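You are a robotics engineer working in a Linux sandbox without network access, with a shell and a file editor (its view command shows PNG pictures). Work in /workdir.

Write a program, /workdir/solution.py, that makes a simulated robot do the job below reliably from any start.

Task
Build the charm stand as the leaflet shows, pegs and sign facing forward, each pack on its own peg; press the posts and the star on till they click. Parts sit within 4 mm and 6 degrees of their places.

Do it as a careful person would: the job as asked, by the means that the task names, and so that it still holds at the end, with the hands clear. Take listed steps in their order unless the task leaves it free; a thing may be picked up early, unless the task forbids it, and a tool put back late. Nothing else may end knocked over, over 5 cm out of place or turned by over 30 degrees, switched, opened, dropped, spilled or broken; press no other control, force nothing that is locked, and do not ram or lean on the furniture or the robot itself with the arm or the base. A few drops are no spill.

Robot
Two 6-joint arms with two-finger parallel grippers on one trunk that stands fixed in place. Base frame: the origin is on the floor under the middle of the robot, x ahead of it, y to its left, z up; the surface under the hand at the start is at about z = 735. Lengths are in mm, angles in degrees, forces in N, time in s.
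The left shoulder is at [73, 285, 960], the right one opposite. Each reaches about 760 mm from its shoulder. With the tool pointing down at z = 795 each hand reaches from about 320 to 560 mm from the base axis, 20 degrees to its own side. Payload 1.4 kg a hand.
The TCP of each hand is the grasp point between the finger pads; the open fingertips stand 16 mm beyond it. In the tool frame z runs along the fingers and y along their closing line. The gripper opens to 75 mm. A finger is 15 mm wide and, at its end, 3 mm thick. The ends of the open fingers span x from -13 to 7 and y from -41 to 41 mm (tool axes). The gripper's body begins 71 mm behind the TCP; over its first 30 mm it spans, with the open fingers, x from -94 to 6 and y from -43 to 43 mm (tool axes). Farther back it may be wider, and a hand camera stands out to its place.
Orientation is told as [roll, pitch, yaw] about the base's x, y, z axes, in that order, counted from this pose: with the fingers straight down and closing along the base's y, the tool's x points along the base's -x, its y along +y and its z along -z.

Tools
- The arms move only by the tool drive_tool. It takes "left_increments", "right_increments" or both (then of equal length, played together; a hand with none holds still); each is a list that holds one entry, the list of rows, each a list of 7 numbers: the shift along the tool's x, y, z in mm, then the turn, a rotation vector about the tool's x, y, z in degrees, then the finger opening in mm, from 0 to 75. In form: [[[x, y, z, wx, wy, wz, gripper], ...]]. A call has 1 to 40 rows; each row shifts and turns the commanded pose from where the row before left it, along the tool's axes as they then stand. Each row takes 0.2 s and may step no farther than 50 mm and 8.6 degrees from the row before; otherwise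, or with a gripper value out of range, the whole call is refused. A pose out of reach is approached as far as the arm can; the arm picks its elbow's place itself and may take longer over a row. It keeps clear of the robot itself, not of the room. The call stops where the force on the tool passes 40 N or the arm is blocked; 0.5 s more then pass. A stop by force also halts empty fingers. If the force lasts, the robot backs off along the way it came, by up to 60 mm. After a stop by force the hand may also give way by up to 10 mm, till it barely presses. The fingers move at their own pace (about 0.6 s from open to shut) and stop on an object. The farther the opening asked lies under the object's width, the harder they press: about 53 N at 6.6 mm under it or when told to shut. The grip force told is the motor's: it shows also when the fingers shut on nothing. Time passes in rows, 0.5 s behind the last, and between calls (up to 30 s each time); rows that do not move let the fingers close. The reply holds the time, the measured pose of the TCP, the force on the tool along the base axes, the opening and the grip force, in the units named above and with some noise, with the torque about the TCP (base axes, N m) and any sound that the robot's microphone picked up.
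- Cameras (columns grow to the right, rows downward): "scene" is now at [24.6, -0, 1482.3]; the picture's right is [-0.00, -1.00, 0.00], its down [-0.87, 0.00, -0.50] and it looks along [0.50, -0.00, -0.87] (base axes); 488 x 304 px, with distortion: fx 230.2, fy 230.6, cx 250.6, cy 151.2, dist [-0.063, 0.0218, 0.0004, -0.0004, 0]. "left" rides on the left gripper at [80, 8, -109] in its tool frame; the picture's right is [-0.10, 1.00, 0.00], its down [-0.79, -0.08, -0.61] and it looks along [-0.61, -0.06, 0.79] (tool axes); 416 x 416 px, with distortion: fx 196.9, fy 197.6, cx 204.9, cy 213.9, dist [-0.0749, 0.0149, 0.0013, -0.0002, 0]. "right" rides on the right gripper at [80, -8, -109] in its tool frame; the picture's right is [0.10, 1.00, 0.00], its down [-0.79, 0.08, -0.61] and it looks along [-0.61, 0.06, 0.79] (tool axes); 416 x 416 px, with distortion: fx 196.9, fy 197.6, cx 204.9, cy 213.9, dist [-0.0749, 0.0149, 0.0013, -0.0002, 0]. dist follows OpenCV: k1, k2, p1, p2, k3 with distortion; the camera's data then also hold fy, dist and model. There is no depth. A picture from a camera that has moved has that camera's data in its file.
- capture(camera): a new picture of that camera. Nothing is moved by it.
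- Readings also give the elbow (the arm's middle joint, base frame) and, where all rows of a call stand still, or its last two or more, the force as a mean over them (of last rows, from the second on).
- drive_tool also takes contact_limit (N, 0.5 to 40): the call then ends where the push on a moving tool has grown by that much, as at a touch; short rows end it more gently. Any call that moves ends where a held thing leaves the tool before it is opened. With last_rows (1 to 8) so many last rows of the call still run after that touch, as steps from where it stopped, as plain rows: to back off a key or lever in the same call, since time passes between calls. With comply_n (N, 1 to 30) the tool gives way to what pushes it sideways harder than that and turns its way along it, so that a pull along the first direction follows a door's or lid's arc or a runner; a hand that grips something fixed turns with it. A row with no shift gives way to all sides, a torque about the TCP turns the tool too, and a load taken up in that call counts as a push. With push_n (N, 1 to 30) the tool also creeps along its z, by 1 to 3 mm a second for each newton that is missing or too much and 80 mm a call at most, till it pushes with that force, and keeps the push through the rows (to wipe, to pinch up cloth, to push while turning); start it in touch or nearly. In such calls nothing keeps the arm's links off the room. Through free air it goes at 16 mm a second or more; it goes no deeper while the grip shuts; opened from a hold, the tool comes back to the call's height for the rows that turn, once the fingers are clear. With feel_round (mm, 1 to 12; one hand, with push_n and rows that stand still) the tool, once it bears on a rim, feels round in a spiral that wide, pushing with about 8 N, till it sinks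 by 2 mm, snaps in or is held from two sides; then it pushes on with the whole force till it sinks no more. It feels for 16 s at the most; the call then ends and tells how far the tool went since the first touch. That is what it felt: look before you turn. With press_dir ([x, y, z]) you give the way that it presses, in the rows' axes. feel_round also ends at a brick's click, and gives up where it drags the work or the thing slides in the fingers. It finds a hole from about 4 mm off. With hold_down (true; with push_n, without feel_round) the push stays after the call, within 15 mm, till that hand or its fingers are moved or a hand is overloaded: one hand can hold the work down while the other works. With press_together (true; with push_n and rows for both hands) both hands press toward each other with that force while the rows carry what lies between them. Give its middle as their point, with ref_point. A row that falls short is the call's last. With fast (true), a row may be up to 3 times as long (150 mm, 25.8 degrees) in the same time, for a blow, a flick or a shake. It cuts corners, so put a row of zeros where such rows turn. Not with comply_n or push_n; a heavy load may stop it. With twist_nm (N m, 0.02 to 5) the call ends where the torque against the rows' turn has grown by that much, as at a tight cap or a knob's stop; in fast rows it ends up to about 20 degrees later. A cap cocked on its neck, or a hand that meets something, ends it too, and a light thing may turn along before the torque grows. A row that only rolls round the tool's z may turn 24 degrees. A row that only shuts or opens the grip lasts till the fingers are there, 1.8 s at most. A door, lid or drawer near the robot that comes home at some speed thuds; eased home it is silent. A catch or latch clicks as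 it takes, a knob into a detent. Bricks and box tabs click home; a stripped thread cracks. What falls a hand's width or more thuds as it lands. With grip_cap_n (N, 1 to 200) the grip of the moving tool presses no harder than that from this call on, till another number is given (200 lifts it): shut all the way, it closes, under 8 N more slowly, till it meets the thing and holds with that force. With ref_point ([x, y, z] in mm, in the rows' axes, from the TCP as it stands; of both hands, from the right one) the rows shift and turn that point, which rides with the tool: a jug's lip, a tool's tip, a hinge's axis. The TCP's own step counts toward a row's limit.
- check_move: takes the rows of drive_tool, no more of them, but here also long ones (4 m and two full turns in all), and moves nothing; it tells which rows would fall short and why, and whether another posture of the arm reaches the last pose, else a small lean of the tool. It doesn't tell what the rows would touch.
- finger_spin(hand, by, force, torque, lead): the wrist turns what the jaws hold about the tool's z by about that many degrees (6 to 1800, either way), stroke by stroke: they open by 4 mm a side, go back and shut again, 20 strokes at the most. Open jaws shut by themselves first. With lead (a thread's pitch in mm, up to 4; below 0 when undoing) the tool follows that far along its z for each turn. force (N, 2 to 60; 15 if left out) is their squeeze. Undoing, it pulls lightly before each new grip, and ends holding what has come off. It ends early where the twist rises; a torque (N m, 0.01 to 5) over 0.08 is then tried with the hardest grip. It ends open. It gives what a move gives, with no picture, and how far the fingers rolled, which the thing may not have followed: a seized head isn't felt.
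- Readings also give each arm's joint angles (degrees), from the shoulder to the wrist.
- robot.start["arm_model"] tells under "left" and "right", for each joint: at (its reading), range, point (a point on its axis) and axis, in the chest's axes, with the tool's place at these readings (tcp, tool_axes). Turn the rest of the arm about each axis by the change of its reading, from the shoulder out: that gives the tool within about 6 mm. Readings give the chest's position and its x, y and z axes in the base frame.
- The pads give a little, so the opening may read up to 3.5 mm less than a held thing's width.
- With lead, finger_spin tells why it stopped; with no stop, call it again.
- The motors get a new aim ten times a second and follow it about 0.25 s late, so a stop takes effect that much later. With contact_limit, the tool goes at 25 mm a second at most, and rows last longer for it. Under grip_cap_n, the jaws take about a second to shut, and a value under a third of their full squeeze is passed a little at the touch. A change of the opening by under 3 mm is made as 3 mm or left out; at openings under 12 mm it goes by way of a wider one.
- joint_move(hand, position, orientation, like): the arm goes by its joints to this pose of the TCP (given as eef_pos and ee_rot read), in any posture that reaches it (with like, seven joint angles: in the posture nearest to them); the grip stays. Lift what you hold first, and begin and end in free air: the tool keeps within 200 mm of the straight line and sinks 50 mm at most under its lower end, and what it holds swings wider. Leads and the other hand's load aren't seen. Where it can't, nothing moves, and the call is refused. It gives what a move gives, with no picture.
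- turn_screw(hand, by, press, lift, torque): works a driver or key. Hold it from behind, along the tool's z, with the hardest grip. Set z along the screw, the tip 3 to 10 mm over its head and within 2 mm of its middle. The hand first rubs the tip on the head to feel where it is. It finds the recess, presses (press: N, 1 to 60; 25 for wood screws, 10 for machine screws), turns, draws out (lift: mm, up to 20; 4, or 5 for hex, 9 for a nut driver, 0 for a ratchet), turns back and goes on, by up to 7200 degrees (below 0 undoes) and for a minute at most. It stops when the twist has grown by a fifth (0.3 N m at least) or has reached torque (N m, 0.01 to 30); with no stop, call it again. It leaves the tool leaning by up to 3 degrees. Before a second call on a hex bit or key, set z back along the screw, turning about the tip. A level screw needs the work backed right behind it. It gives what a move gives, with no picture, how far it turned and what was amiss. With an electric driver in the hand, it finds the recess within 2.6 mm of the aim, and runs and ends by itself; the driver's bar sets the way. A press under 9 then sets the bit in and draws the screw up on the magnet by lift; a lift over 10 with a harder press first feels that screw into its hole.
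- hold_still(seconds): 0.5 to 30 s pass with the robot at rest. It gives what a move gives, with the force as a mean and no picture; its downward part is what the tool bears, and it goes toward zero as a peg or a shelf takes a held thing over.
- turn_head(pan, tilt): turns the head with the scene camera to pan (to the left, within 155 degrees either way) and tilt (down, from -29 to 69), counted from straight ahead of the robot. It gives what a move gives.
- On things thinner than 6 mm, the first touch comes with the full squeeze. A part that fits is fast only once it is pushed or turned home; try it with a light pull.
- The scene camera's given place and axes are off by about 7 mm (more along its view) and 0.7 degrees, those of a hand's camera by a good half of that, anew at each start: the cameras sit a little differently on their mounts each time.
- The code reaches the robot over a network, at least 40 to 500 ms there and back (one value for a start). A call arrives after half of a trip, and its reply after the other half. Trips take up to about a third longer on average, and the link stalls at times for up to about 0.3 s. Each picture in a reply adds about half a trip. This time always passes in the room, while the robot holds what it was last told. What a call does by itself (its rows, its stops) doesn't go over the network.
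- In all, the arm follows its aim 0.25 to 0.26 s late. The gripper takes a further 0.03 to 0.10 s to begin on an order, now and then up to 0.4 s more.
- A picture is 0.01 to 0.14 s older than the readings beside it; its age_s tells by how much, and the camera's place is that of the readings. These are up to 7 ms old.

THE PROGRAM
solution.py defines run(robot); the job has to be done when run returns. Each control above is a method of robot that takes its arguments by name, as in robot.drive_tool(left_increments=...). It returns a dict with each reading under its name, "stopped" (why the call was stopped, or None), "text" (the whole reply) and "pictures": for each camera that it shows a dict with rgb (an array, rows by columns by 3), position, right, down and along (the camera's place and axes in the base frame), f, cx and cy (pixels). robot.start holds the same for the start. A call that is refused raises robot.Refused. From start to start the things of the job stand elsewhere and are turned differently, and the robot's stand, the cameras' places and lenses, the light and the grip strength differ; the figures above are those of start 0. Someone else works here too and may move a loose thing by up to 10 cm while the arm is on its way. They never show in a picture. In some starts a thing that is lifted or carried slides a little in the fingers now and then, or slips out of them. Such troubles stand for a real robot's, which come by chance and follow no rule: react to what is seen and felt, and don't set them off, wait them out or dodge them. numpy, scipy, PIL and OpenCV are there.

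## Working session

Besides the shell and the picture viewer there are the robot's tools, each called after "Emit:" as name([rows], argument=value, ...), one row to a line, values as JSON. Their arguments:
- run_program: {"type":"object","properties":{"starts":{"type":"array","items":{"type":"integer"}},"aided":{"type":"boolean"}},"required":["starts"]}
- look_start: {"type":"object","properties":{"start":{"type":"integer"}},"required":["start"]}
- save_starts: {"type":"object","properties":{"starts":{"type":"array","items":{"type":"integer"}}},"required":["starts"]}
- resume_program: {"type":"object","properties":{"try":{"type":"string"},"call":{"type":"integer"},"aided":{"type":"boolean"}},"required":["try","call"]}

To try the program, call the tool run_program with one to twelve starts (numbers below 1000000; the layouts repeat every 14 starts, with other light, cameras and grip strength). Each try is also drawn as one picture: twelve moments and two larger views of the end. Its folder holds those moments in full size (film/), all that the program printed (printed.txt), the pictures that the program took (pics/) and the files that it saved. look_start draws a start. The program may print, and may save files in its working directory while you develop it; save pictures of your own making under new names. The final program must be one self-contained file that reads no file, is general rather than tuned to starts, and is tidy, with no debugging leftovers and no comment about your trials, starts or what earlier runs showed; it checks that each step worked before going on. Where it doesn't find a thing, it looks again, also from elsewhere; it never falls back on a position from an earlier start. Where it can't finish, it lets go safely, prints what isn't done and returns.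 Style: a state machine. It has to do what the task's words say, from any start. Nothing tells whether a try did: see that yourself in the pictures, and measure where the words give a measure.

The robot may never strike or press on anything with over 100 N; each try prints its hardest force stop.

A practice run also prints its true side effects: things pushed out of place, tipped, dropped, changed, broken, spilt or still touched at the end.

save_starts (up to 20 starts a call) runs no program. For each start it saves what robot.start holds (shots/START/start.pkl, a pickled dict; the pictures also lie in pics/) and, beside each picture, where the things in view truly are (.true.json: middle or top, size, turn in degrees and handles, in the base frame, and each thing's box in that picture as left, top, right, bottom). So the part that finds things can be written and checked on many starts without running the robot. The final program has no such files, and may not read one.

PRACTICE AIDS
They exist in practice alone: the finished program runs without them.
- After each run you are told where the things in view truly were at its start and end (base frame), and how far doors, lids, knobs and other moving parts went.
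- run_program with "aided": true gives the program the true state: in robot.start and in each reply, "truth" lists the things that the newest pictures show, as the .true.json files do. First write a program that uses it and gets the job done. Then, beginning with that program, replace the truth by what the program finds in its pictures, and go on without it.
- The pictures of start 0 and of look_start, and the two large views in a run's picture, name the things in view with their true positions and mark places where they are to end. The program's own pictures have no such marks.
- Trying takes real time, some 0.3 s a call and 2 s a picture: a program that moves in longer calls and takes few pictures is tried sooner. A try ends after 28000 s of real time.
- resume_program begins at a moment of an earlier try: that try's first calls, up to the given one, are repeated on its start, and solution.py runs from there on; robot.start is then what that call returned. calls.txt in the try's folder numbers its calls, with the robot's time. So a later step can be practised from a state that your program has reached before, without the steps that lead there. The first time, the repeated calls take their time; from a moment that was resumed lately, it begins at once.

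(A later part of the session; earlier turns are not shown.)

View /workdir/tmp/a.png

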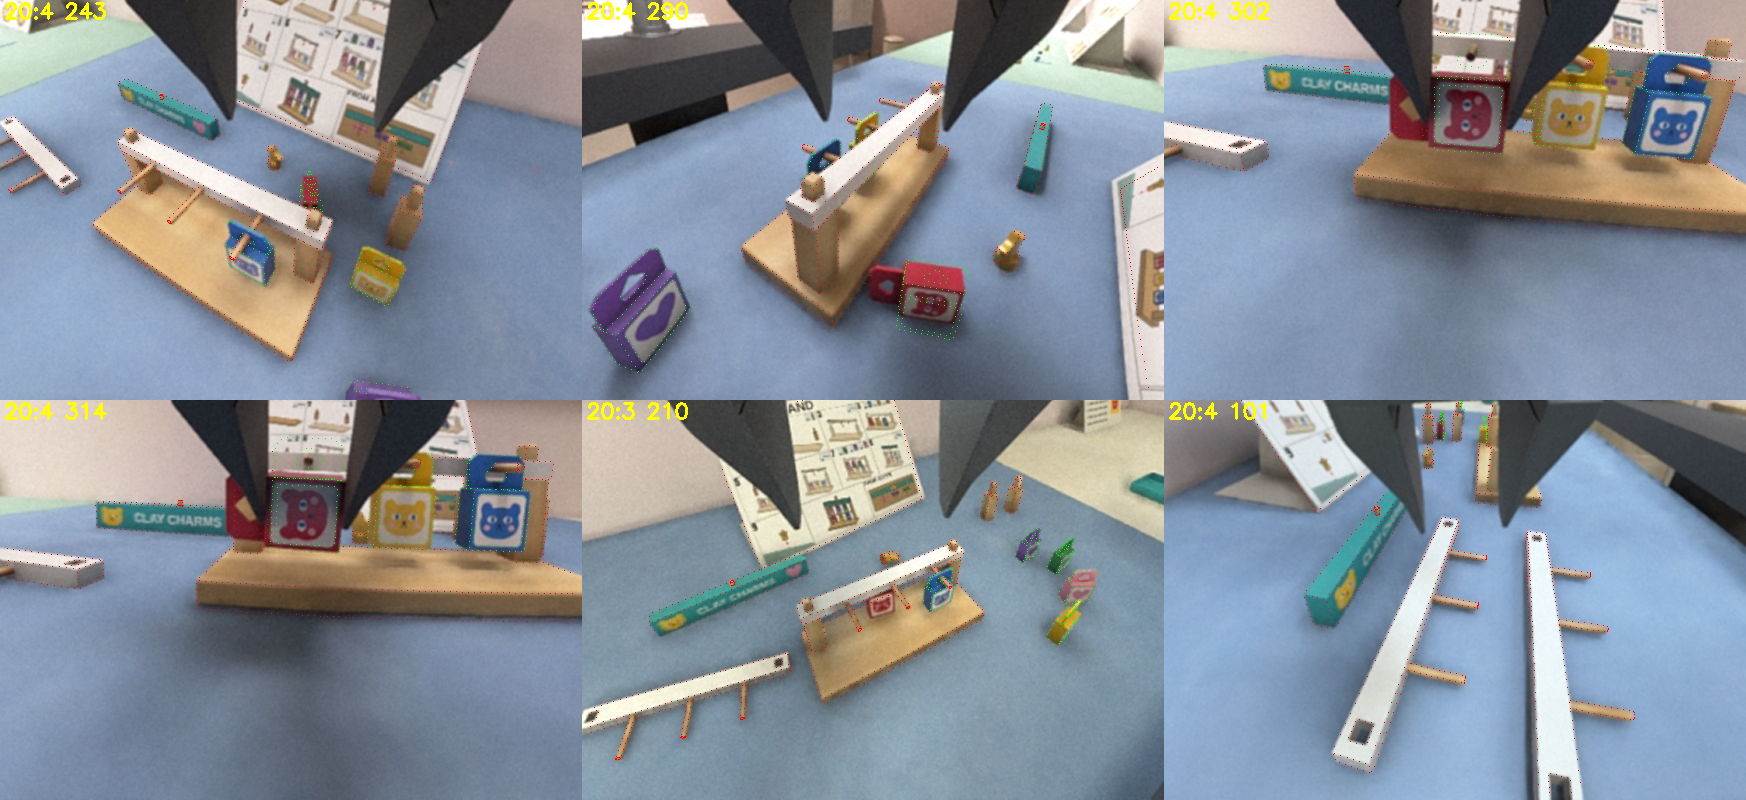

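```bash
cd /workdir && ls -la . src dev && wc -l src/* && cat src/a_base.py
```

```text
.:
total 156
drwxr-xr-x  9 agent agent   4096 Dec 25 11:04 .
drwxr-xr-x 22 root  root    4096 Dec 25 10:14 ..
drwxr-xr-x  2 agent agent   4096 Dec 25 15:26 dev
drwxr-xr-x  2 agent agent   4096 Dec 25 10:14 pics
drwxr-xr-x 39 agent agent   4096 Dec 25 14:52 runs
drwxr-xr-x 36 agent agent   4096 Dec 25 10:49 shots
-rw-r--r--  1 agent agent 115825 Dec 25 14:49 solution.py
drwxr-xr-x  2 agent agent   4096 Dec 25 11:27 src
drwxr-xr-x  3 agent agent   4096 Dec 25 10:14 start0
drwxr-xr-x  3 agent agent   4096 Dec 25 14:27 tmp

dev:
total 92
drwxr-xr-x 2 agent agent 4096 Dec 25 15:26 .
drwxr-xr-x 9 agent agent 4096 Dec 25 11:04 ..
-rw-r--r-- 1 agent agent 2133 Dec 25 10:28 ba0.py
-rw-r--r-- 1 agent agent 1451 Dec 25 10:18 base0.py
-rw-r--r-- 1 agent agent 1765 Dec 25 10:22 bot1.py
-rw-r--r-- 1 agent agent  793 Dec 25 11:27 build.py
-rw-r--r-- 1 agent agent  417 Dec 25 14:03 edit.py
-rw-r--r-- 1 agent agent 3157 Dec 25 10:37 errfit.py
-rw-r--r-- 1 agent agent 3746 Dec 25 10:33 fit0.py
-rw-r--r-- 1 agent agent  127 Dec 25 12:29 hooks_off.py
-rw-r--r-- 1 agent agent 2342 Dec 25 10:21 kin.py
-rw-r--r-- 1 agent agent 1352 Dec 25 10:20 kin0.py
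-rw-r--r-- 1 agent agent 3862 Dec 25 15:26 notes_hook.py
-rw-r--r-- 1 agent agent 1211 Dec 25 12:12 plot.py
-rw-r--r-- 1 agent agent 2426 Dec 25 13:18 replay.py
-rw-r--r-- 1 agent agent  759 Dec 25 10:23 sheet.py
-rwxr-xr-x 1 agent agent  515 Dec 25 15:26 show.sh
-rw-r--r-- 1 agent agent 1074 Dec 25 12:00 stiff.py
-rw-r--r-- 1 agent agent  382 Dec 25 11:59 truth.py
-rw-r--r-- 1 agent agent  261 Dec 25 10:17 up.py
-rw-r--r-- 1 agent agent 6905 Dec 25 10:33 vis0.py
-rw-r--r-- 1 agent agent 1235 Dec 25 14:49 x_drop.py

src:
total 128
drwxr-xr-x 2 agent agent  4096 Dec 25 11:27 .
drwxr-xr-x 9 agent agent  4096 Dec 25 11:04 ..
-rw-r--r-- 1 agent agent 14980 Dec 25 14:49 a_base.py
-rw-r--r-- 1 agent agent 14539 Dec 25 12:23 b_vision.py
-rw-r--r-- 1 agent agent 18169 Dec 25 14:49 c_belief.py
-rw-r--r-- 1 agent agent  9353 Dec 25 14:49 d_motion.py
-rw-r--r-- 1 agent agent 18933 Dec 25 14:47 e_plan.py
-rw-r--r-- 1 agent agent 34913 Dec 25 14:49 f_job.py
   358 src/a_base.py
   268 src/b_vision.py
   380 src/c_belief.py
   185 src/d_motion.py
   332 src/e_plan.py
   694 src/f_job.py
  2217 total
"""Builds the charm stand: posts, rails, packs, sign and star, in the leaflet's order.

A Kalman filter holds the errors of the arms and cameras and the pose of every part. It is fed by
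fitting the parts' edges to each picture. Grips and paths are planned against that belief, and a
state machine takes each part through pick, seat and check.

Lengths are in mm and angles in degrees; a twist is a shift and a rotation vector in radians.
A part's frame has its origin under its middle, x to its back, y to the robot's left and z up.
"""
import itertools
from collections import Counter, namedtuple

import cv2
import numpy as np
from scipy.spatial import ConvexHull
from scipy.spatial.transform import Rotation

TABLE = 735.0
DEG = np.pi / 180
X, Y, Z = np.eye(3)


# ---------------------------------------------------------------- geometry

def pose(shift=(0, 0, 0), turn=(0, 0, 0)):
    """Pose from a shift and a rotation vector in degrees."""
    m = np.eye(4)
    m[:3, :3] = cv2.Rodrigues(np.asarray(turn, float) * DEG)[0]
    m[:3, 3] = shift
    return m


def frame(x, y, z, origin=(0, 0, 0)):
    m = np.eye(4)
    m[:3] = np.array([x, y, z, origin], float).T
    return m


def inv(m):
    return np.linalg.inv(m)


def place(m, points):
    """Points under one pose or a stack of poses."""
    points = np.asarray(points, float)
    shift = m[..., :3, 3] if points.ndim == 1 else m[..., None, :3, 3]
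    return points @ np.swapaxes(m[..., :3, :3], -1, -2) + shift


def unit(v):
    return v / np.maximum(np.linalg.norm(v, axis=-1, keepdims=True), 1e-9)


def twisted(m, twist):
    return m @ pose(twist[:3], twist[3:] / DEG)


def twist_between(a, b):
    d = inv(a) @ b
    return np.r_[d[:3, 3], Rotation.from_matrix(d[:3, :3]).as_rotvec()]


def apart(a, b):
    """Distance and angle between two poses."""
    twist = twist_between(a, b)
    return np.linalg.norm(twist[:3]), np.linalg.norm(twist[3:]) / DEG


def line(a, b, step=10.0):
    """Poses on the straight way from a to b, both included."""
    twist = twist_between(a, b)
    count = int(max(np.linalg.norm(twist[:3]), 150 * np.linalg.norm(twist[3:])) / step) + 2
    return np.array([twisted(a, twist * t) for t in np.linspace(0, 1, count)])


def adjoint(m):
    r = m[:3, :3]
    return np.block([[r, np.cross(m[:3, 3], r.T).T], [np.zeros((3, 3)), r]])


def spread(shift, turn):
    """Covariance of a twist from its standard deviations in mm and degrees."""
    return np.diag(np.r_[np.ones(3) * shift, np.ones(3) * turn * DEG] ** 2)


def yaw_of(m):
    return np.arctan2(m[1, 0] - m[0, 1], m[0, 0] + m[1, 1]) / DEG


def turns_about(axis, angles):
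    return Rotation.from_rotvec(np.outer(angles, axis) * DEG).as_matrix()


# ---------------------------------------------------------------- arm kinematics

SIDES = {'left': 1, 'right': -1}
JOINT_LOW = np.array([-148, -88, 14, -88, 2, -118.0])
JOINT_HIGH = np.array([173, 118, 175, 88, 178, 118.0])
JOINT_ZERO = np.array([0, 0, 90, 0, 90, 0.0])
LINK_MASSES = [(1.24, (80, 0, 1092)), (0.85, (200, 0, 1278)), (0.46, (385, 0, 1290)),
               (0.35, (410, 0, 1288)), (0.65, (485, 0, 1280))]
FINGERS_DOWN = frame(-X, Y, -Z)

Posture = namedtuple('Posture', 'tool points axes weight')


def other_hand(hand):
    return 'right' if hand == 'left' else 'left'


def refined(waypoints):
    """The same way through the joints' space, in steps of two degrees at the most."""
    return np.vstack([waypoints[:1]] + [np.linspace(a, b, int(abs(b - a).max() / 2) + 2)[1:]
                                        for a, b in zip(waypoints, waypoints[1:])])


def forward(hand, joints):
    """Tool pose, joint axes and gravity torques (N m) for rows of joint angles."""
    side = SIDES[hand]
    joints = np.atleast_2d(joints)
    across = 300 * side * Y
    pivots = np.array([(60, 0, 919), (80, 0, 960), (80, 0, 1224), (325, 0, 1284), (399, 0, 1284),
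                       (434, 0, 1284)]) + across
    link = np.tile(np.eye(4), (len(joints), 1, 1))
    points, axes, links = [], [], []
    for pivot, axis, angles in zip(pivots, (-side * Z, Y, Y, Y, side * Z, -side * X), (joints - JOINT_ZERO).T):
        points.append(place(link, pivot))
        axes.append(link[:, :3, :3] @ axis)
        step = np.tile(np.eye(4), (len(joints), 1, 1))
        step[:, :3, :3] = turns_about(axis, angles)
        step[:, :3, 3] = pivot - step[:, :3, :3] @ pivot
        link = link @ step
        links.append(link)
    points, axes = np.stack(points, 1), np.stack(axes, 1)
    weight = np.zeros((len(joints), 6))
    for i, (mass, centre) in enumerate(LINK_MASSES, 2):
        lever = place(links[i - 1], centre + across)[:, None] - points[:, :i]
        weight[:, :i] += (np.cross(lever, -9.81e-3 * mass * Z) * axes[:, :i]).sum(2)
    return Posture(link @ frame(-Z, Y, X, np.array([565.3, 0, 1240]) + across), points, axes, weight)


def inverse(hand, tools):
    """Joint angles for a stack of tool poses; the elbow is straight where a pose is out of reach."""
    side = SIDES[hand]
    tools = np.reshape(tools, (-1, 4, 4))
    x, z = tools[:, :3, 0], tools[:, :3, 2]
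    wrist = tools[:, :3, 3] - 166.3 * z - 44 * x - (60, 300 * side, 960)
    azimuth = np.arctan2(wrist[:, 1], wrist[:, 0])
    out = np.c_[np.cos(azimuth), np.sin(azimuth), 0 * azimuth]
    left = np.cross(Z, out)
    swing = np.arcsin(np.clip((z * left).sum(1), -1, 1))
    pitch = np.arctan2(-z[:, 2], (z * out).sum(1))
    under = -out * np.sin(pitch)[:, None] - Z * np.cos(pitch)[:, None]
    roll = np.arctan2((x * np.cross(z, under)).sum(1), (x * under).sum(1))
    ahead = np.hypot(wrist[:, 0], wrist[:, 1]) - 20 - 74 * np.cos(pitch)
    above = wrist[:, 2] + 74 * np.sin(pitch)
    upper, fore = 264.0, np.hypot(245, 60)
    bend = np.arccos(np.clip((ahead ** 2 + above ** 2 - upper ** 2 - fore ** 2) / (2 * upper * fore), -1, 1))
    shoulder = np.arctan2(ahead, above) - np.arctan2(fore * np.sin(bend), upper + fore * np.cos(bend))
    elbow = bend + np.arctan2(60, 245)
    flex = (pitch - shoulder - elbow + 1.5 * np.pi) % (2 * np.pi) - np.pi
    return np.c_[-side * azimuth, shoulder, elbow, flex, np.pi / 2 + side * swing, -side * roll] / DEG


def joint_room(joints):
    """Degrees left to the nearest joint limit; a nearly straight elbow counts as one."""
    room = np.minimum(joints - JOINT_LOW, JOINT_HIGH - joints)
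    room[..., 2] = np.minimum(room[..., 2], (joints[..., 2] - JOINT_LOW[2] - 8) / 2)
    return room.min(-1)


# ---------------------------------------------------------------- bodies

FRONT = frame(-Y, Z, -X)
MOST_PLANES = 14


def rectangle(a, b, x=0.0, y=0.0):
    return np.array([(-a, -b), (a, -b), (a, b), (-a, b)]) / 2 + (x, y)


def circle(radius, count=12):
    angles = np.arange(count) * 2 * np.pi / count
    return np.c_[np.cos(angles), np.sin(angles)] * radius * 1.017


def at_height(outline, z):
    return np.c_[outline, np.full(len(outline), z)]


class Body:
    """Convex pieces, with the edges and the spots of colour that a camera can find on them."""

    def __init__(self):
        self.pieces, self.corners, self.rims, self.edges, self.spots = [], [], [], [], []

    def edge(self, a, b, normal, other_normal, rounded=False):
        self.edges.append(np.r_[a, b, normal, other_normal, rounded])

    def loft(self, low, high):
        """A convex piece between two outlines with as many corners each."""
        corners = np.r_[low, high]
        planes = np.unique(ConvexHull(corners).equations.round(4), axis=0)
        self.pieces.append(np.resize(planes, (MOST_PLANES, 4)))
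        self.corners.append(corners)
        for a, b in zip(np.r_[low, high, low], np.r_[np.roll(low, 1, 0), np.roll(high, 1, 0), high]):
            self.rims.append(np.linspace(a, b, int(np.linalg.norm(b - a) / 6) + 2))
        return self

    def block(self, outline, low, high, where=np.eye(4)):
        return self.loft(place(where, at_height(outline, low)), place(where, at_height(outline, high)))

    def prism(self, outline, low, high, where=np.eye(4), rounded=False, based=True):
        """A piece whose edges show; `based` tells whether those round its base do."""
        outline = np.array(outline, float)
        sides = np.roll(outline, -1, 0) - outline
        normals = unit(at_height(sides[:, ::-1] * (1, -1), 0)) @ where[:3, :3].T
        bottom, top = place(where, at_height(outline, low)), place(where, at_height(outline, high))
        for i, normal in enumerate(normals):
            j = (i + 1) % len(outline)
            if based:
                self.edge(bottom[i], bottom[j], normal, -where[:3, 2])
            self.edge(top[i], top[j], normal, where[:3, 2])
            self.edge(bottom[i], top[i], normal, normals[i - 1], rounded)
        return self.block(outline[ConvexHull(outline).vertices], low, high, where)

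    def outline(self, outline, where):
        """The border of a label or a hole in a face."""
        corners = place(where, at_height(outline, 0))
        for a, b in zip(corners, np.roll(corners, 1, 0)):
            self.edge(a, b, where[:3, 2], where[:3, 2])
        return self

    def colour(self, xs, ys, zs):
        """A grid of points inside the body that show its colour from any side."""
        self.spots += list(itertools.product(xs, ys, zs))
        return self

    def done(self):
        self.pieces, self.edges, self.spots = np.array(self.pieces), np.array(self.edges), np.array(self.spots, float)
        self.rims = np.unique(np.vstack(self.rims).round(2), axis=0)
        self.centre = (self.rims.min(0) + self.rims.max(0)) / 2
        self.radius = np.linalg.norm(self.rims - self.centre, axis=1).max()
        return self

    def resting(self, turn):
        """The pose in which it lies on a level top when turned over like that."""
        return pose(-place(pose(turn=turn), self.rims)[:, 2].min() * Z, turn)

    def distance(self, points):
        """How far points in the body's frame lie outside it (at least)."""
        return (np.tensordot(points, self.pieces[..., :3], (-1, -1)) + self.pieces[..., 3]).max(-1).min(-1)


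def joined(members):
    """One body from bodies and their poses; the first gives the spots."""
    whole = Body()
    for body, at in members:
        whole.pieces += list(body.pieces @ inv(at))
        whole.corners += [place(at, corners) for corners in body.corners]
        whole.rims.append(place(at, body.rims))
        a, b, normal, other_normal, rounded = np.split(body.edges, [3, 6, 9, 12], 1)
        whole.edges += list(np.c_[place(at, a), place(at, b), normal @ at[:3, :3].T, other_normal @ at[:3, :3].T, rounded])
    whole.spots = list(place(members[0][1], members[0][0].spots))
    return whole.done()


FOOT_TOP, STUD_BACK, STUD_APART = 18.0, 22.0, 112.0
POST_SHOULDER, POST_TOP, RAIL_TOP, SIGN_TOP = 66.0, 94.0, 14.0, 36.0
PEG_APART, PEG_HEIGHT, PEG_TIP, PEG_RADIUS = 66.0, 9.0, -53.0, 2.3
HOLE_TOP = 61.2


def foot_body():
    body = Body().prism(rectangle(98.7, 259), 0, 17.3).colour((-35, 0, 35), np.linspace(-115, 115, 7), [12])
    for side in (-1, 1):
        body.prism(rectangle(10, 10, STUD_BACK, side * STUD_APART), 17.3, 30.8)
    return body.done()


def post_body():
    body = Body().prism(rectangle(21.8, 21.8), 0, 65.8).prism(rectangle(10, 10), 65.8, 92.5)
    return body.colour((-5, 5), (-5, 5), (8, 24, 42, 58)).colour([0], [0], (74, 86)).done()


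def rail_body():
    body = Body().prism(rectangle(22, 250), 0, RAIL_TOP).colour((-3, 3), np.linspace(-94, 94, 9), [10])
    for side in (-1, 1):
        body.outline(rectangle(11.4, 11.4, 0, side * STUD_APART), pose(RAIL_TOP * Z))
        body.outline(rectangle(11.4, 11.4, 0, side * STUD_APART), pose(turn=180 * X))
    for y in (-PEG_APART, 0, PEG_APART):
        body.prism(circle(PEG_RADIUS), 11, -PEG_TIP, pose((0, y, PEG_HEIGHT)) @ FRONT, rounded=True, based=False)
    return body.done()


def sign_body():
    body = Body().prism(rectangle(20, 250), 0, SIGN_TOP).prism(circle(2.7), SIGN_TOP, 43.7, rounded=True)
    return body.colour([0], np.linspace(-115, 115, 9), (6, 31)).done()


def pack_body():
    tab = [(-20, 42), (20, 42), (20, 61), (15, 66), (-15, 66), (-20, 61)]
    hole = [(-5.7, 48), (5.7, 48), (8.7, 52.5), (0, HOLE_TOP), (-8.7, 52.5)]
    body = Body().prism(rectangle(18, 40), 0, 42).prism(tab, -1.3, 1.3, FRONT)
    for face in (np.eye(4), pose(turn=180 * Z)):
        body.outline(rectangle(34, 34, 0, 21.2), face @ pose(-9 * X) @ FRONT).outline(hole, face @ pose(-1.3 * X) @ FRONT)
    return body.colour([0], (-14, 14), (46, 53, 60)).colour((-5, 5), (-12, 0, 12), [41]).colour([0], [0], [21]).done()


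def star_body():
    angles = np.pi / 2 + np.arange(10) * np.pi / 5
    star = np.c_[np.cos(angles), np.sin(angles)] * np.tile([17, 9.2], 5)[:, None] + (0, 21.5)
    body = Body().prism(circle(10), 0, 11.7, rounded=True).prism(star, -4, 4, FRONT)
    return body.colour([0], (-6, 0, 6), (5, 16, 24)).colour([0], [0], [31]).done()


def leaflet_body():
    sheet = pose(turn=27 * Y) @ FRONT
    body = Body().outline(rectangle(420, 297, 0, 148.5), sheet)
    body.block([(0, 0), (193, 0), (135, 264.6)], -210, 210, frame(X, Z, -Y))
    body.spots = list(place(sheet, [(u, v, 0) for u in np.linspace(-195, 195, 7) for v in np.linspace(15, 280, 6)]))
    return body.done()


BODIES = {'foot': foot_body(), 'post': post_body(), 'rail': rail_body(), 'sign': sign_body(),
          'pack': pack_body(), 'star': star_body(), 'leaflet': leaflet_body()}
PLATFORM = Body().block(rectangle(120, 880, 108), TABLE, 852).done()

CAMERA_MOUNTS = {'left': pose((80.4, 7.8, -109.3), (-28.45, -31.39, 91.76)),
                 'right': pose((80.3, -7.8, -109.6), (-30.56, -27.74, 81.1))}
FINGER_OUTLINES = [[(6.4, 2.6, 16.0), (6.6, 7.4, -12.3), (6.8, 23.7, -51.8)],
                   [(-3.8, -0.05, 16.1), (-17.2, -0.2, 0.4), (-62.3, 3.1, -48.0)]]
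FINGER_SECTIONS = [(16, -3.8, 2.6), (-12.3, -29, 7.4), (-52, -66, 24), (-71, -90, 28)]
GRIPPERS = {}


def gripper_body(hand, opening):
    """Fingers, housing, wrist and camera in the tool's frame."""
    key = hand, round(opening)
    if key not in GRIPPERS:
        body = Body()
        for side in (-1, 1):
            def outward(points):
                return (np.array(points, float) + key[1] / 2 * Y) * (1, side, 1)

            sections = [outward([(6.5, 0, z), (6.5, thick, z), (back, thick, z), (back, 0, z)])
                        for z, back, thick in FINGER_SECTIONS]
            for low, high in zip(sections, sections[1:]):
                body.loft(low, high)
            for outline in map(outward, FINGER_OUTLINES):
                for a, b in zip(outline, outline[1:]):
                    body.edge(a + 0.1 * (b - a), b - 0.1 * (b - a), X, -X)
        body.block(rectangle(101, 88, -44), -103, -69)
        body.block(circle(36, 8) - (44, 0), -225, -103)
        body.block(rectangle(26, 26), -24, -0.5, CAMERA_MOUNTS[hand])
        body.block(rectangle(100, 20, 35, 4 * SIDES[hand]), -130, -110)
        GRIPPERS[key] = body.done()
    return GRIPPERS[key]
```

```bash
cd /workdir && cat src/b_vision.py
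```

```text
from a_base import *  # dev


# ---------------------------------------------------------------- pictures

# Each colour is a stretch in (log red/green, log blue/green), counted from the mat's colour.
COLOURS = {'mat': [(0.03, -0.04), (-0.08, 0.1)], 'white': [(0.11, -0.14), (0.15, -0.19)],
           'wood': [(0.23, -0.33), (0.42, -0.66)], 'gold': [(0.24, -0.48), (0.36, -1.0)],
           'yellow': [(0.28, -0.65), (0.42, -2.0)], 'red': [(0.85, 0.02), (1.9, 0.2)],
           'pink': [(0.32, -0.03), (0.75, 0.08)], 'purple': [(0.22, 0.2), (0.55, 0.65)],
           'blue': [(-0.24, 0.26), (-0.9, 0.65)], 'teal': [(-0.25, -0.13), (-1.0, -0.14)],
           'green': [(-0.14, -0.33), (-0.7, -0.8)]}
DIRECTIONS = 12

Marks = namedtuple('Marks', 'points along edge weight spots share')
Fit = namedtuple('Fit', 'pose covariance edges colour share')


class Picture:
    """One camera picture, with its lens and the maps that models are scored on."""

    def __init__(self, data):
        self.focal = np.array([data['f'], data.get('fy', data['f'])])
        self.middle = np.array([data['cx'], data['cy']])
        self.lens = np.array(data['dist'], float)
        u, _, v = np.linalg.svd(np.array([data['right'], data['down'], data['along']]).T)
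        self.given = frame(*(u @ v).T, data['position'])
        rgb = np.asarray(data['rgb'], np.float32)
        self.size = np.array(rgb.shape[1::-1])
        self.light = 255 * (rgb / 255) ** 2.2
        self.log = np.log(rgb + 10)
        self.chroma = cv2.GaussianBlur(self.log[..., [0, 2]] - self.log[..., [1]], (0, 0), 0.6)
        self.mat = None
        self.maps = {}

    def project(self, points):
        depth = np.maximum(points[..., 2], 1e-3)
        x, y = points[..., 0] / depth, points[..., 1] / depth
        r2 = np.minimum(x * x + y * y, 4)
        k1, k2, p1, p2, k3 = self.lens
        gain = 1 + r2 * (k1 + r2 * (k2 + r2 * k3))
        return np.stack([x * gain + 2 * p1 * x * y + p2 * (r2 + 2 * x * x),
                         y * gain + p1 * (r2 + 2 * y * y) + 2 * p2 * x * y], -1) * self.focal + self.middle

    def on_plane(self, camera, pixels, z):
        """Where the pixels' rays meet the level plane at that height; far away if they don't."""
        flat = (np.asarray(pixels, float) - self.middle) / self.focal
        rays = at_height(cv2.undistortPoints(flat[:, None], np.eye(3), self.lens)[:, 0], 1) @ camera[:3, :3].T
        return camera[:3, 3] + rays * (abs(camera[2, 3] - z) / np.maximum(-rays[:, 2], 1e-3))[:, None]

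    def shows(self, points):
        pixels = self.project(points)
        return (points[:, 2] > 20) & (pixels > 4).all(1) & (pixels < self.size - 5).all(1)

    def lookup(self, layers, pixels, layer=0, outside=0.25):
        at = np.round(pixels).astype(int)
        inside = (at >= 0).all(-1) & (at < self.size).all(-1)
        at = np.clip(at, 0, self.size - 1)
        return np.where(inside, layers[layer, at[..., 1], at[..., 0]], outside)

    def edge_maps(self, blur):
        """For each direction, how clearly an edge lies across it (0 to 1)."""
        if 'edges' not in self.maps:
            grey = self.log.mean(2, keepdims=True)
            smooth = cv2.GaussianBlur(0.6 * grey + 1.6 * (self.log - grey), (0, 0), 0.7)
            dx, dy = cv2.Sobel(smooth, -1, 1, 0) / 8, cv2.Sobel(smooth, -1, 0, 1) / 8
            xx, xy, yy = (dx * dx).sum(2), (dx * dy).sum(2), (dy * dy).sum(2)
            self.maps['edges'] = []
            for angle in np.arange(DIRECTIONS, dtype=np.float32) * np.float32(np.pi / DIRECTIONS):
                c, s = np.cos(angle), np.sin(angle)
                power = np.maximum(xx * c * c + 2 * xy * c * s + yy * s * s, 0)
                power *= (power / (xx + yy + 1e-9)) ** 6
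                self.maps['edges'].append(power / (power + 0.035 ** 2))
        if blur not in self.maps:
            layers = np.array([cv2.GaussianBlur(layer, (0, 0), blur) for layer in self.maps['edges']])
            self.maps[blur] = np.minimum(layers * (1 + blur ** 2 / 2) ** 0.5, 1)
        return self.maps[blur]

    def colour_map(self, colour, blur=0.5):
        """How well each pixel agrees with a colour, against the colour that suits it best (0 to 1)."""
        if 'misfits' not in self.maps:
            chroma, misfits = self.chroma - self.mat.astype(np.float32), {}
            for name, ends in COLOURS.items():
                a, b = np.float32(ends)
                t = np.clip((chroma - a) @ (b - a) / ((b - a) @ (b - a)), 0, 1)
                misfits[name] = np.linalg.norm(chroma - a - t[..., None] * (b - a), axis=2)
            least = np.min(list(misfits.values()), 0)
            self.maps['misfits'] = {name: misfit - least for name, misfit in misfits.items()}
        if (colour, blur) not in self.maps:
            agreement = np.exp(-(self.maps['misfits'][colour] / 0.09) ** 2)
            self.maps[colour, blur] = cv2.GaussianBlur(agreement, (0, 0), blur)[None]
        return self.maps[colour, blur]

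    def nearest_edges(self, pixels, normals, reach):
        """Offset along each normal to the edge found there, and that edge's contrast."""
        steps = np.arange(-reach - 1, reach + 1.01, 0.5)
        profile = 0
        for aside in (-1, 0, 1):
            at = (pixels + aside * normals[:, ::-1] * (-1, 1))[:, None] + normals[:, None] * steps[:, None]
            profile = profile + cv2.remap(self.light, np.float32(at), None, cv2.INTER_CUBIC,
                                          borderMode=cv2.BORDER_REPLICATE) / 3
        slope = np.linalg.norm(profile[:, 3:] - profile[:, :-3], axis=2) / 1.5
        slope = slope / np.sqrt(np.maximum(profile.mean((1, 2)), 8) / 60)[:, None]
        steps = (steps[3:] + steps[:-3])[1:-1] / 2
        before, here, after = slope[:, :-2], slope[:, 1:-1], slope[:, 2:]
        merit = ((here >= before) & (here > after)) * np.minimum(here, 15) * np.exp(-0.5 * (steps / (0.6 * reach)) ** 2)
        best = np.arange(len(pixels)), merit.argmax(1)
        a, b, c = before[best], here[best], after[best]
        found = merit[best] > 0
        return found * (steps[best[1]] + 0.25 * (a - c) / np.minimum(a - 2 * b + c, -1e-6)), found * b


def screens(body, seen_from, grow=0.0):
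    """A body's pieces as planes in a camera's frame, for telling what they hide."""
    planes = body.pieces @ inv(seen_from)
    planes[..., 3] -= grow
    return planes


def hidden(points, planes):
    if not len(planes) or not len(points):
        return np.zeros(len(points), bool)
    rate = np.tensordot(points, planes[..., :3], (1, 2))
    crossing = -planes[..., 3] / np.where(abs(rate) < 1e-9, 1e-9, rate)
    enter = np.where(rate < 0, crossing, 0).max(2)
    leave = np.where(rate >= 0, crossing, 1).min(2)
    return (np.maximum(enter, 0) < np.minimum(leave, 1)).any(1)


def visible_marks(picture, body, seen, others, step):
    """Points on the body's edges, `step` pixels apart, and its spots, as far as the camera sees them."""
    a, b, normal, other_normal, rounded = np.split(body.edges, [3, 6, 9, 12], 1)
    view = inv(seen)[:3, 3] - (a + b) / 2
    facing, other_facing = (normal * view).sum(1), (other_normal * view).sum(1)
    outline = facing * other_facing < 0
    shown = np.where(rounded[:, 0] > 0, outline, np.maximum(facing, other_facing) > 0)
    length = np.linalg.norm(picture.project(place(seen, a)) - picture.project(place(seen, b)), axis=1)
    counts = np.clip(np.round(length / step), 1, 80).astype(int) * shown
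    edge = np.repeat(np.arange(len(counts)), counts)
    fraction = (np.arange(len(edge)) - np.repeat(np.cumsum(counts) - counts, counts) + 0.5) / counts[edge]
    points = a[edge] + (b - a)[edge] * fraction[:, None]
    own = ~hidden(place(seen, points), screens(body, seen, -0.15))
    points, edge = points[own], edge[own]
    weight = np.where(outline[edge], 1.0, 0.4) * np.minimum(length / np.maximum(counts, 1) / step, 1)[edge]
    spots = body.spots.reshape(-1, 3)
    every = place(seen, np.r_[points, spots])
    clear = picture.shows(every)
    clear[clear] = ~hidden(every[clear], others)
    clear, clear_spots = clear[:len(points)], clear[len(points):]
    return Marks(points[clear], unit(b - a)[edge[clear]], edge[clear], weight[clear], spots[clear_spots],
                 weight[clear].sum() / max(weight.sum(), 1e-6))


def pixel_motion(picture, seen, points):
    """Pixels of points on a body, and how they change with a twist of that body."""
    pixels = picture.project(place(seen, points))
    shift = np.stack([picture.project(place(seen, points + 0.01 * axis)) - pixels for axis in np.eye(3)], -1) / 0.01
    return pixels, np.concatenate([shift, np.cross(points[:, None], shift)], -1)


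def edge_normals(picture, seen, marks):
    along = picture.project(place(seen, marks.points + 0.1 * marks.along)) - picture.project(place(seen, marks.points))
    return unit(along)[:, ::-1] * (1, -1)


def agreement(picture, colour, marks, normals, pixels, blur):
    """Edge and colour scores for sets of pixels, which hold the edge points first and then the spots."""
    count = len(marks.points)
    direction = np.round(np.arctan2(normals[:, 1], normals[:, 0]) / np.pi * DIRECTIONS).astype(int) % DIRECTIONS
    edges = picture.lookup(picture.edge_maps(blur), pixels[..., :count, :], direction) @ marks.weight / marks.weight.sum()
    if not len(marks.spots):
        return edges, np.full_like(edges, 0.5)
    return edges, picture.lookup(picture.colour_map(colour, blur), pixels[..., count:, :]).mean(-1)


def search_pose(picture, colour, marks, seen, covariance, random):
    """The best twist of the body within its uncertainty, by shrinking clouds of samples."""
    pixels, motion = pixel_motion(picture, seen, np.r_[marks.points, marks.spots])
    root = np.linalg.cholesky(covariance)
    motion = motion @ root
    doubt = np.linalg.norm(motion, axis=(1, 2)).mean()
    if doubt < 0.8:
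        return np.zeros(6)
    normals = edge_normals(picture, seen, marks)
    cloud = random.normal(size=(int(np.clip(300 * doubt, 400, 4000)), 6))
    for blur in [b for b in (4.0, 4.0, 2.5, 2.5, 1.5, 1.5, 0.7, 0.7) if b < max(doubt / 1.5, 1.6)]:
        edges, hue = agreement(picture, colour, marks, normals, pixels + np.tensordot(cloud, motion, (1, 2)), blur)
        best = cloud[np.argsort(0.003 * (cloud ** 2).sum(1) - edges - 0.4 * hue)[:30]]
        cloud = np.r_[best, np.repeat(best, 16, 0) + random.normal(size=(480, 6)) * min(0.8 * blur / doubt, 0.5)]
    return root @ best[0]


def fit_body(picture, body, colour, seen, covariance, others, random):
    """Fits a body to a picture from its expected pose in the camera's frame; None if too little shows."""
    size = picture.focal[0] * body.radius / np.linalg.norm(place(seen, body.centre))
    marks = visible_marks(picture, body, seen, others, np.clip(size / 12, 2, 8))
    if marks.weight.sum() < 6:
        return None
    twist = search_pose(picture, colour, marks, seen, covariance, random)
    prior = np.linalg.inv(covariance)
    for reach in (3, 2, 1.5, 1.5):
        fitted = twisted(seen, twist)
        marks = visible_marks(picture, body, fitted, others, 2)
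        if marks.weight.sum() < 6:
            return None
        pixels, motion = pixel_motion(picture, fitted, marks.points)
        normals = edge_normals(picture, fitted, marks)
        offsets, contrast = picture.nearest_edges(pixels, normals, reach)
        slope = np.einsum('ni,nij->nj', normals, motion)
        shared_error = 0.15 ** 2 + 0.2 ** 2 * (slope[:, :3] ** 2).sum(1)
        change = np.zeros(6)
        for _ in range(4):
            misfit = (offsets - slope @ change) / (reach / 4)
            weight = marks.weight ** 0.5 * contrast ** 2 / (contrast ** 2 + 36) / (1 + misfit ** 2) ** 2 / 0.4 ** 2
            if reach < 2:
                weight /= 1 + shared_error * np.bincount(marks.edge, weight)[marks.edge]
            information = prior + slope.T @ (slope * weight[:, None])
            change = np.linalg.solve(information, slope.T @ (weight * offsets) - prior @ twist)
        twist = twist_between(seen, twisted(fitted, change))
    fitted = twisted(seen, twist)
    pixels = picture.project(place(fitted, np.r_[marks.points, marks.spots]))
    return Fit(fitted, np.linalg.inv(information), *agreement(picture, colour, marks, normals, pixels, 0.7), marks.share)


def merit(fit):
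    return -1.0 if fit is None else fit.edges + 0.4 * fit.colour


def convincing(fit):
    return fit is not None and fit.edges > 0.3 and fit.colour > 0.3 and merit(fit) > 0.6


def rough_places(picture, camera, body, colour, rests, taken, inside):
    """Likely poses of a body that rests on the table in one of the given ways, best first."""
    rows, columns = np.nonzero((picture.colour_map(colour, 1.0)[0] > 0.45) & ~taken)
    if not len(rows):
        return []
    free = np.float32(~taken)[None]
    found = []
    for rest, yaws in rests:
        middle = place(rest, body.spots.mean(0))
        cell = np.clip(body.radius / 20, 3, 10)
        seeds = picture.on_plane(camera, np.c_[columns, rows], TABLE + middle[2])
        seeds = np.unique(np.round(seeds[inside(seeds), :2] / cell), axis=0) * cell
        tiles = np.unique(seeds // 150, axis=0, return_inverse=True)[1].ravel()
        for tile, yaw in itertools.product(np.unique(tiles), yaws):
            spots = at_height(seeds[tiles == tile], TABLE)
            centre = spots.mean(0)
            turned = pose(centre, yaw * Z) @ pose(-middle * (1, 1, 0)) @ rest
            seen = inv(camera) @ turned
            size = picture.focal[0] * body.radius / np.linalg.norm(seen[:3, 3])
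            marks = visible_marks(picture, body, seen, [], max(size / 6, 2.5))
            if marks.weight.sum() < 4:
                continue
            points = place(seen, np.r_[marks.points, marks.spots]) + ((spots - centre) @ camera[:3, :3])[:, None]
            pixels = picture.project(points)
            edges, hue = agreement(picture, colour, marks, edge_normals(picture, seen, marks), pixels, 1.5)
            score = edges + 0.6 * hue - 0.25 * (1 - picture.lookup(free, pixels).mean(-1))
            found += [(score[i], pose(spots[i] - centre) @ turned) for i in np.argsort(-score)[:3]]
    found.sort(key=lambda entry: -entry[0])
    chosen = []
    for _, candidate in found[:150]:
        near = [apart(candidate, other) for other in chosen]
        if not any(d < 6 and a < 20 for d, a in near) and sum(d < 15 for d, _ in near) < 4:
            chosen.append(candidate)
            if len(chosen) == 10:
                break
    return chosen
```

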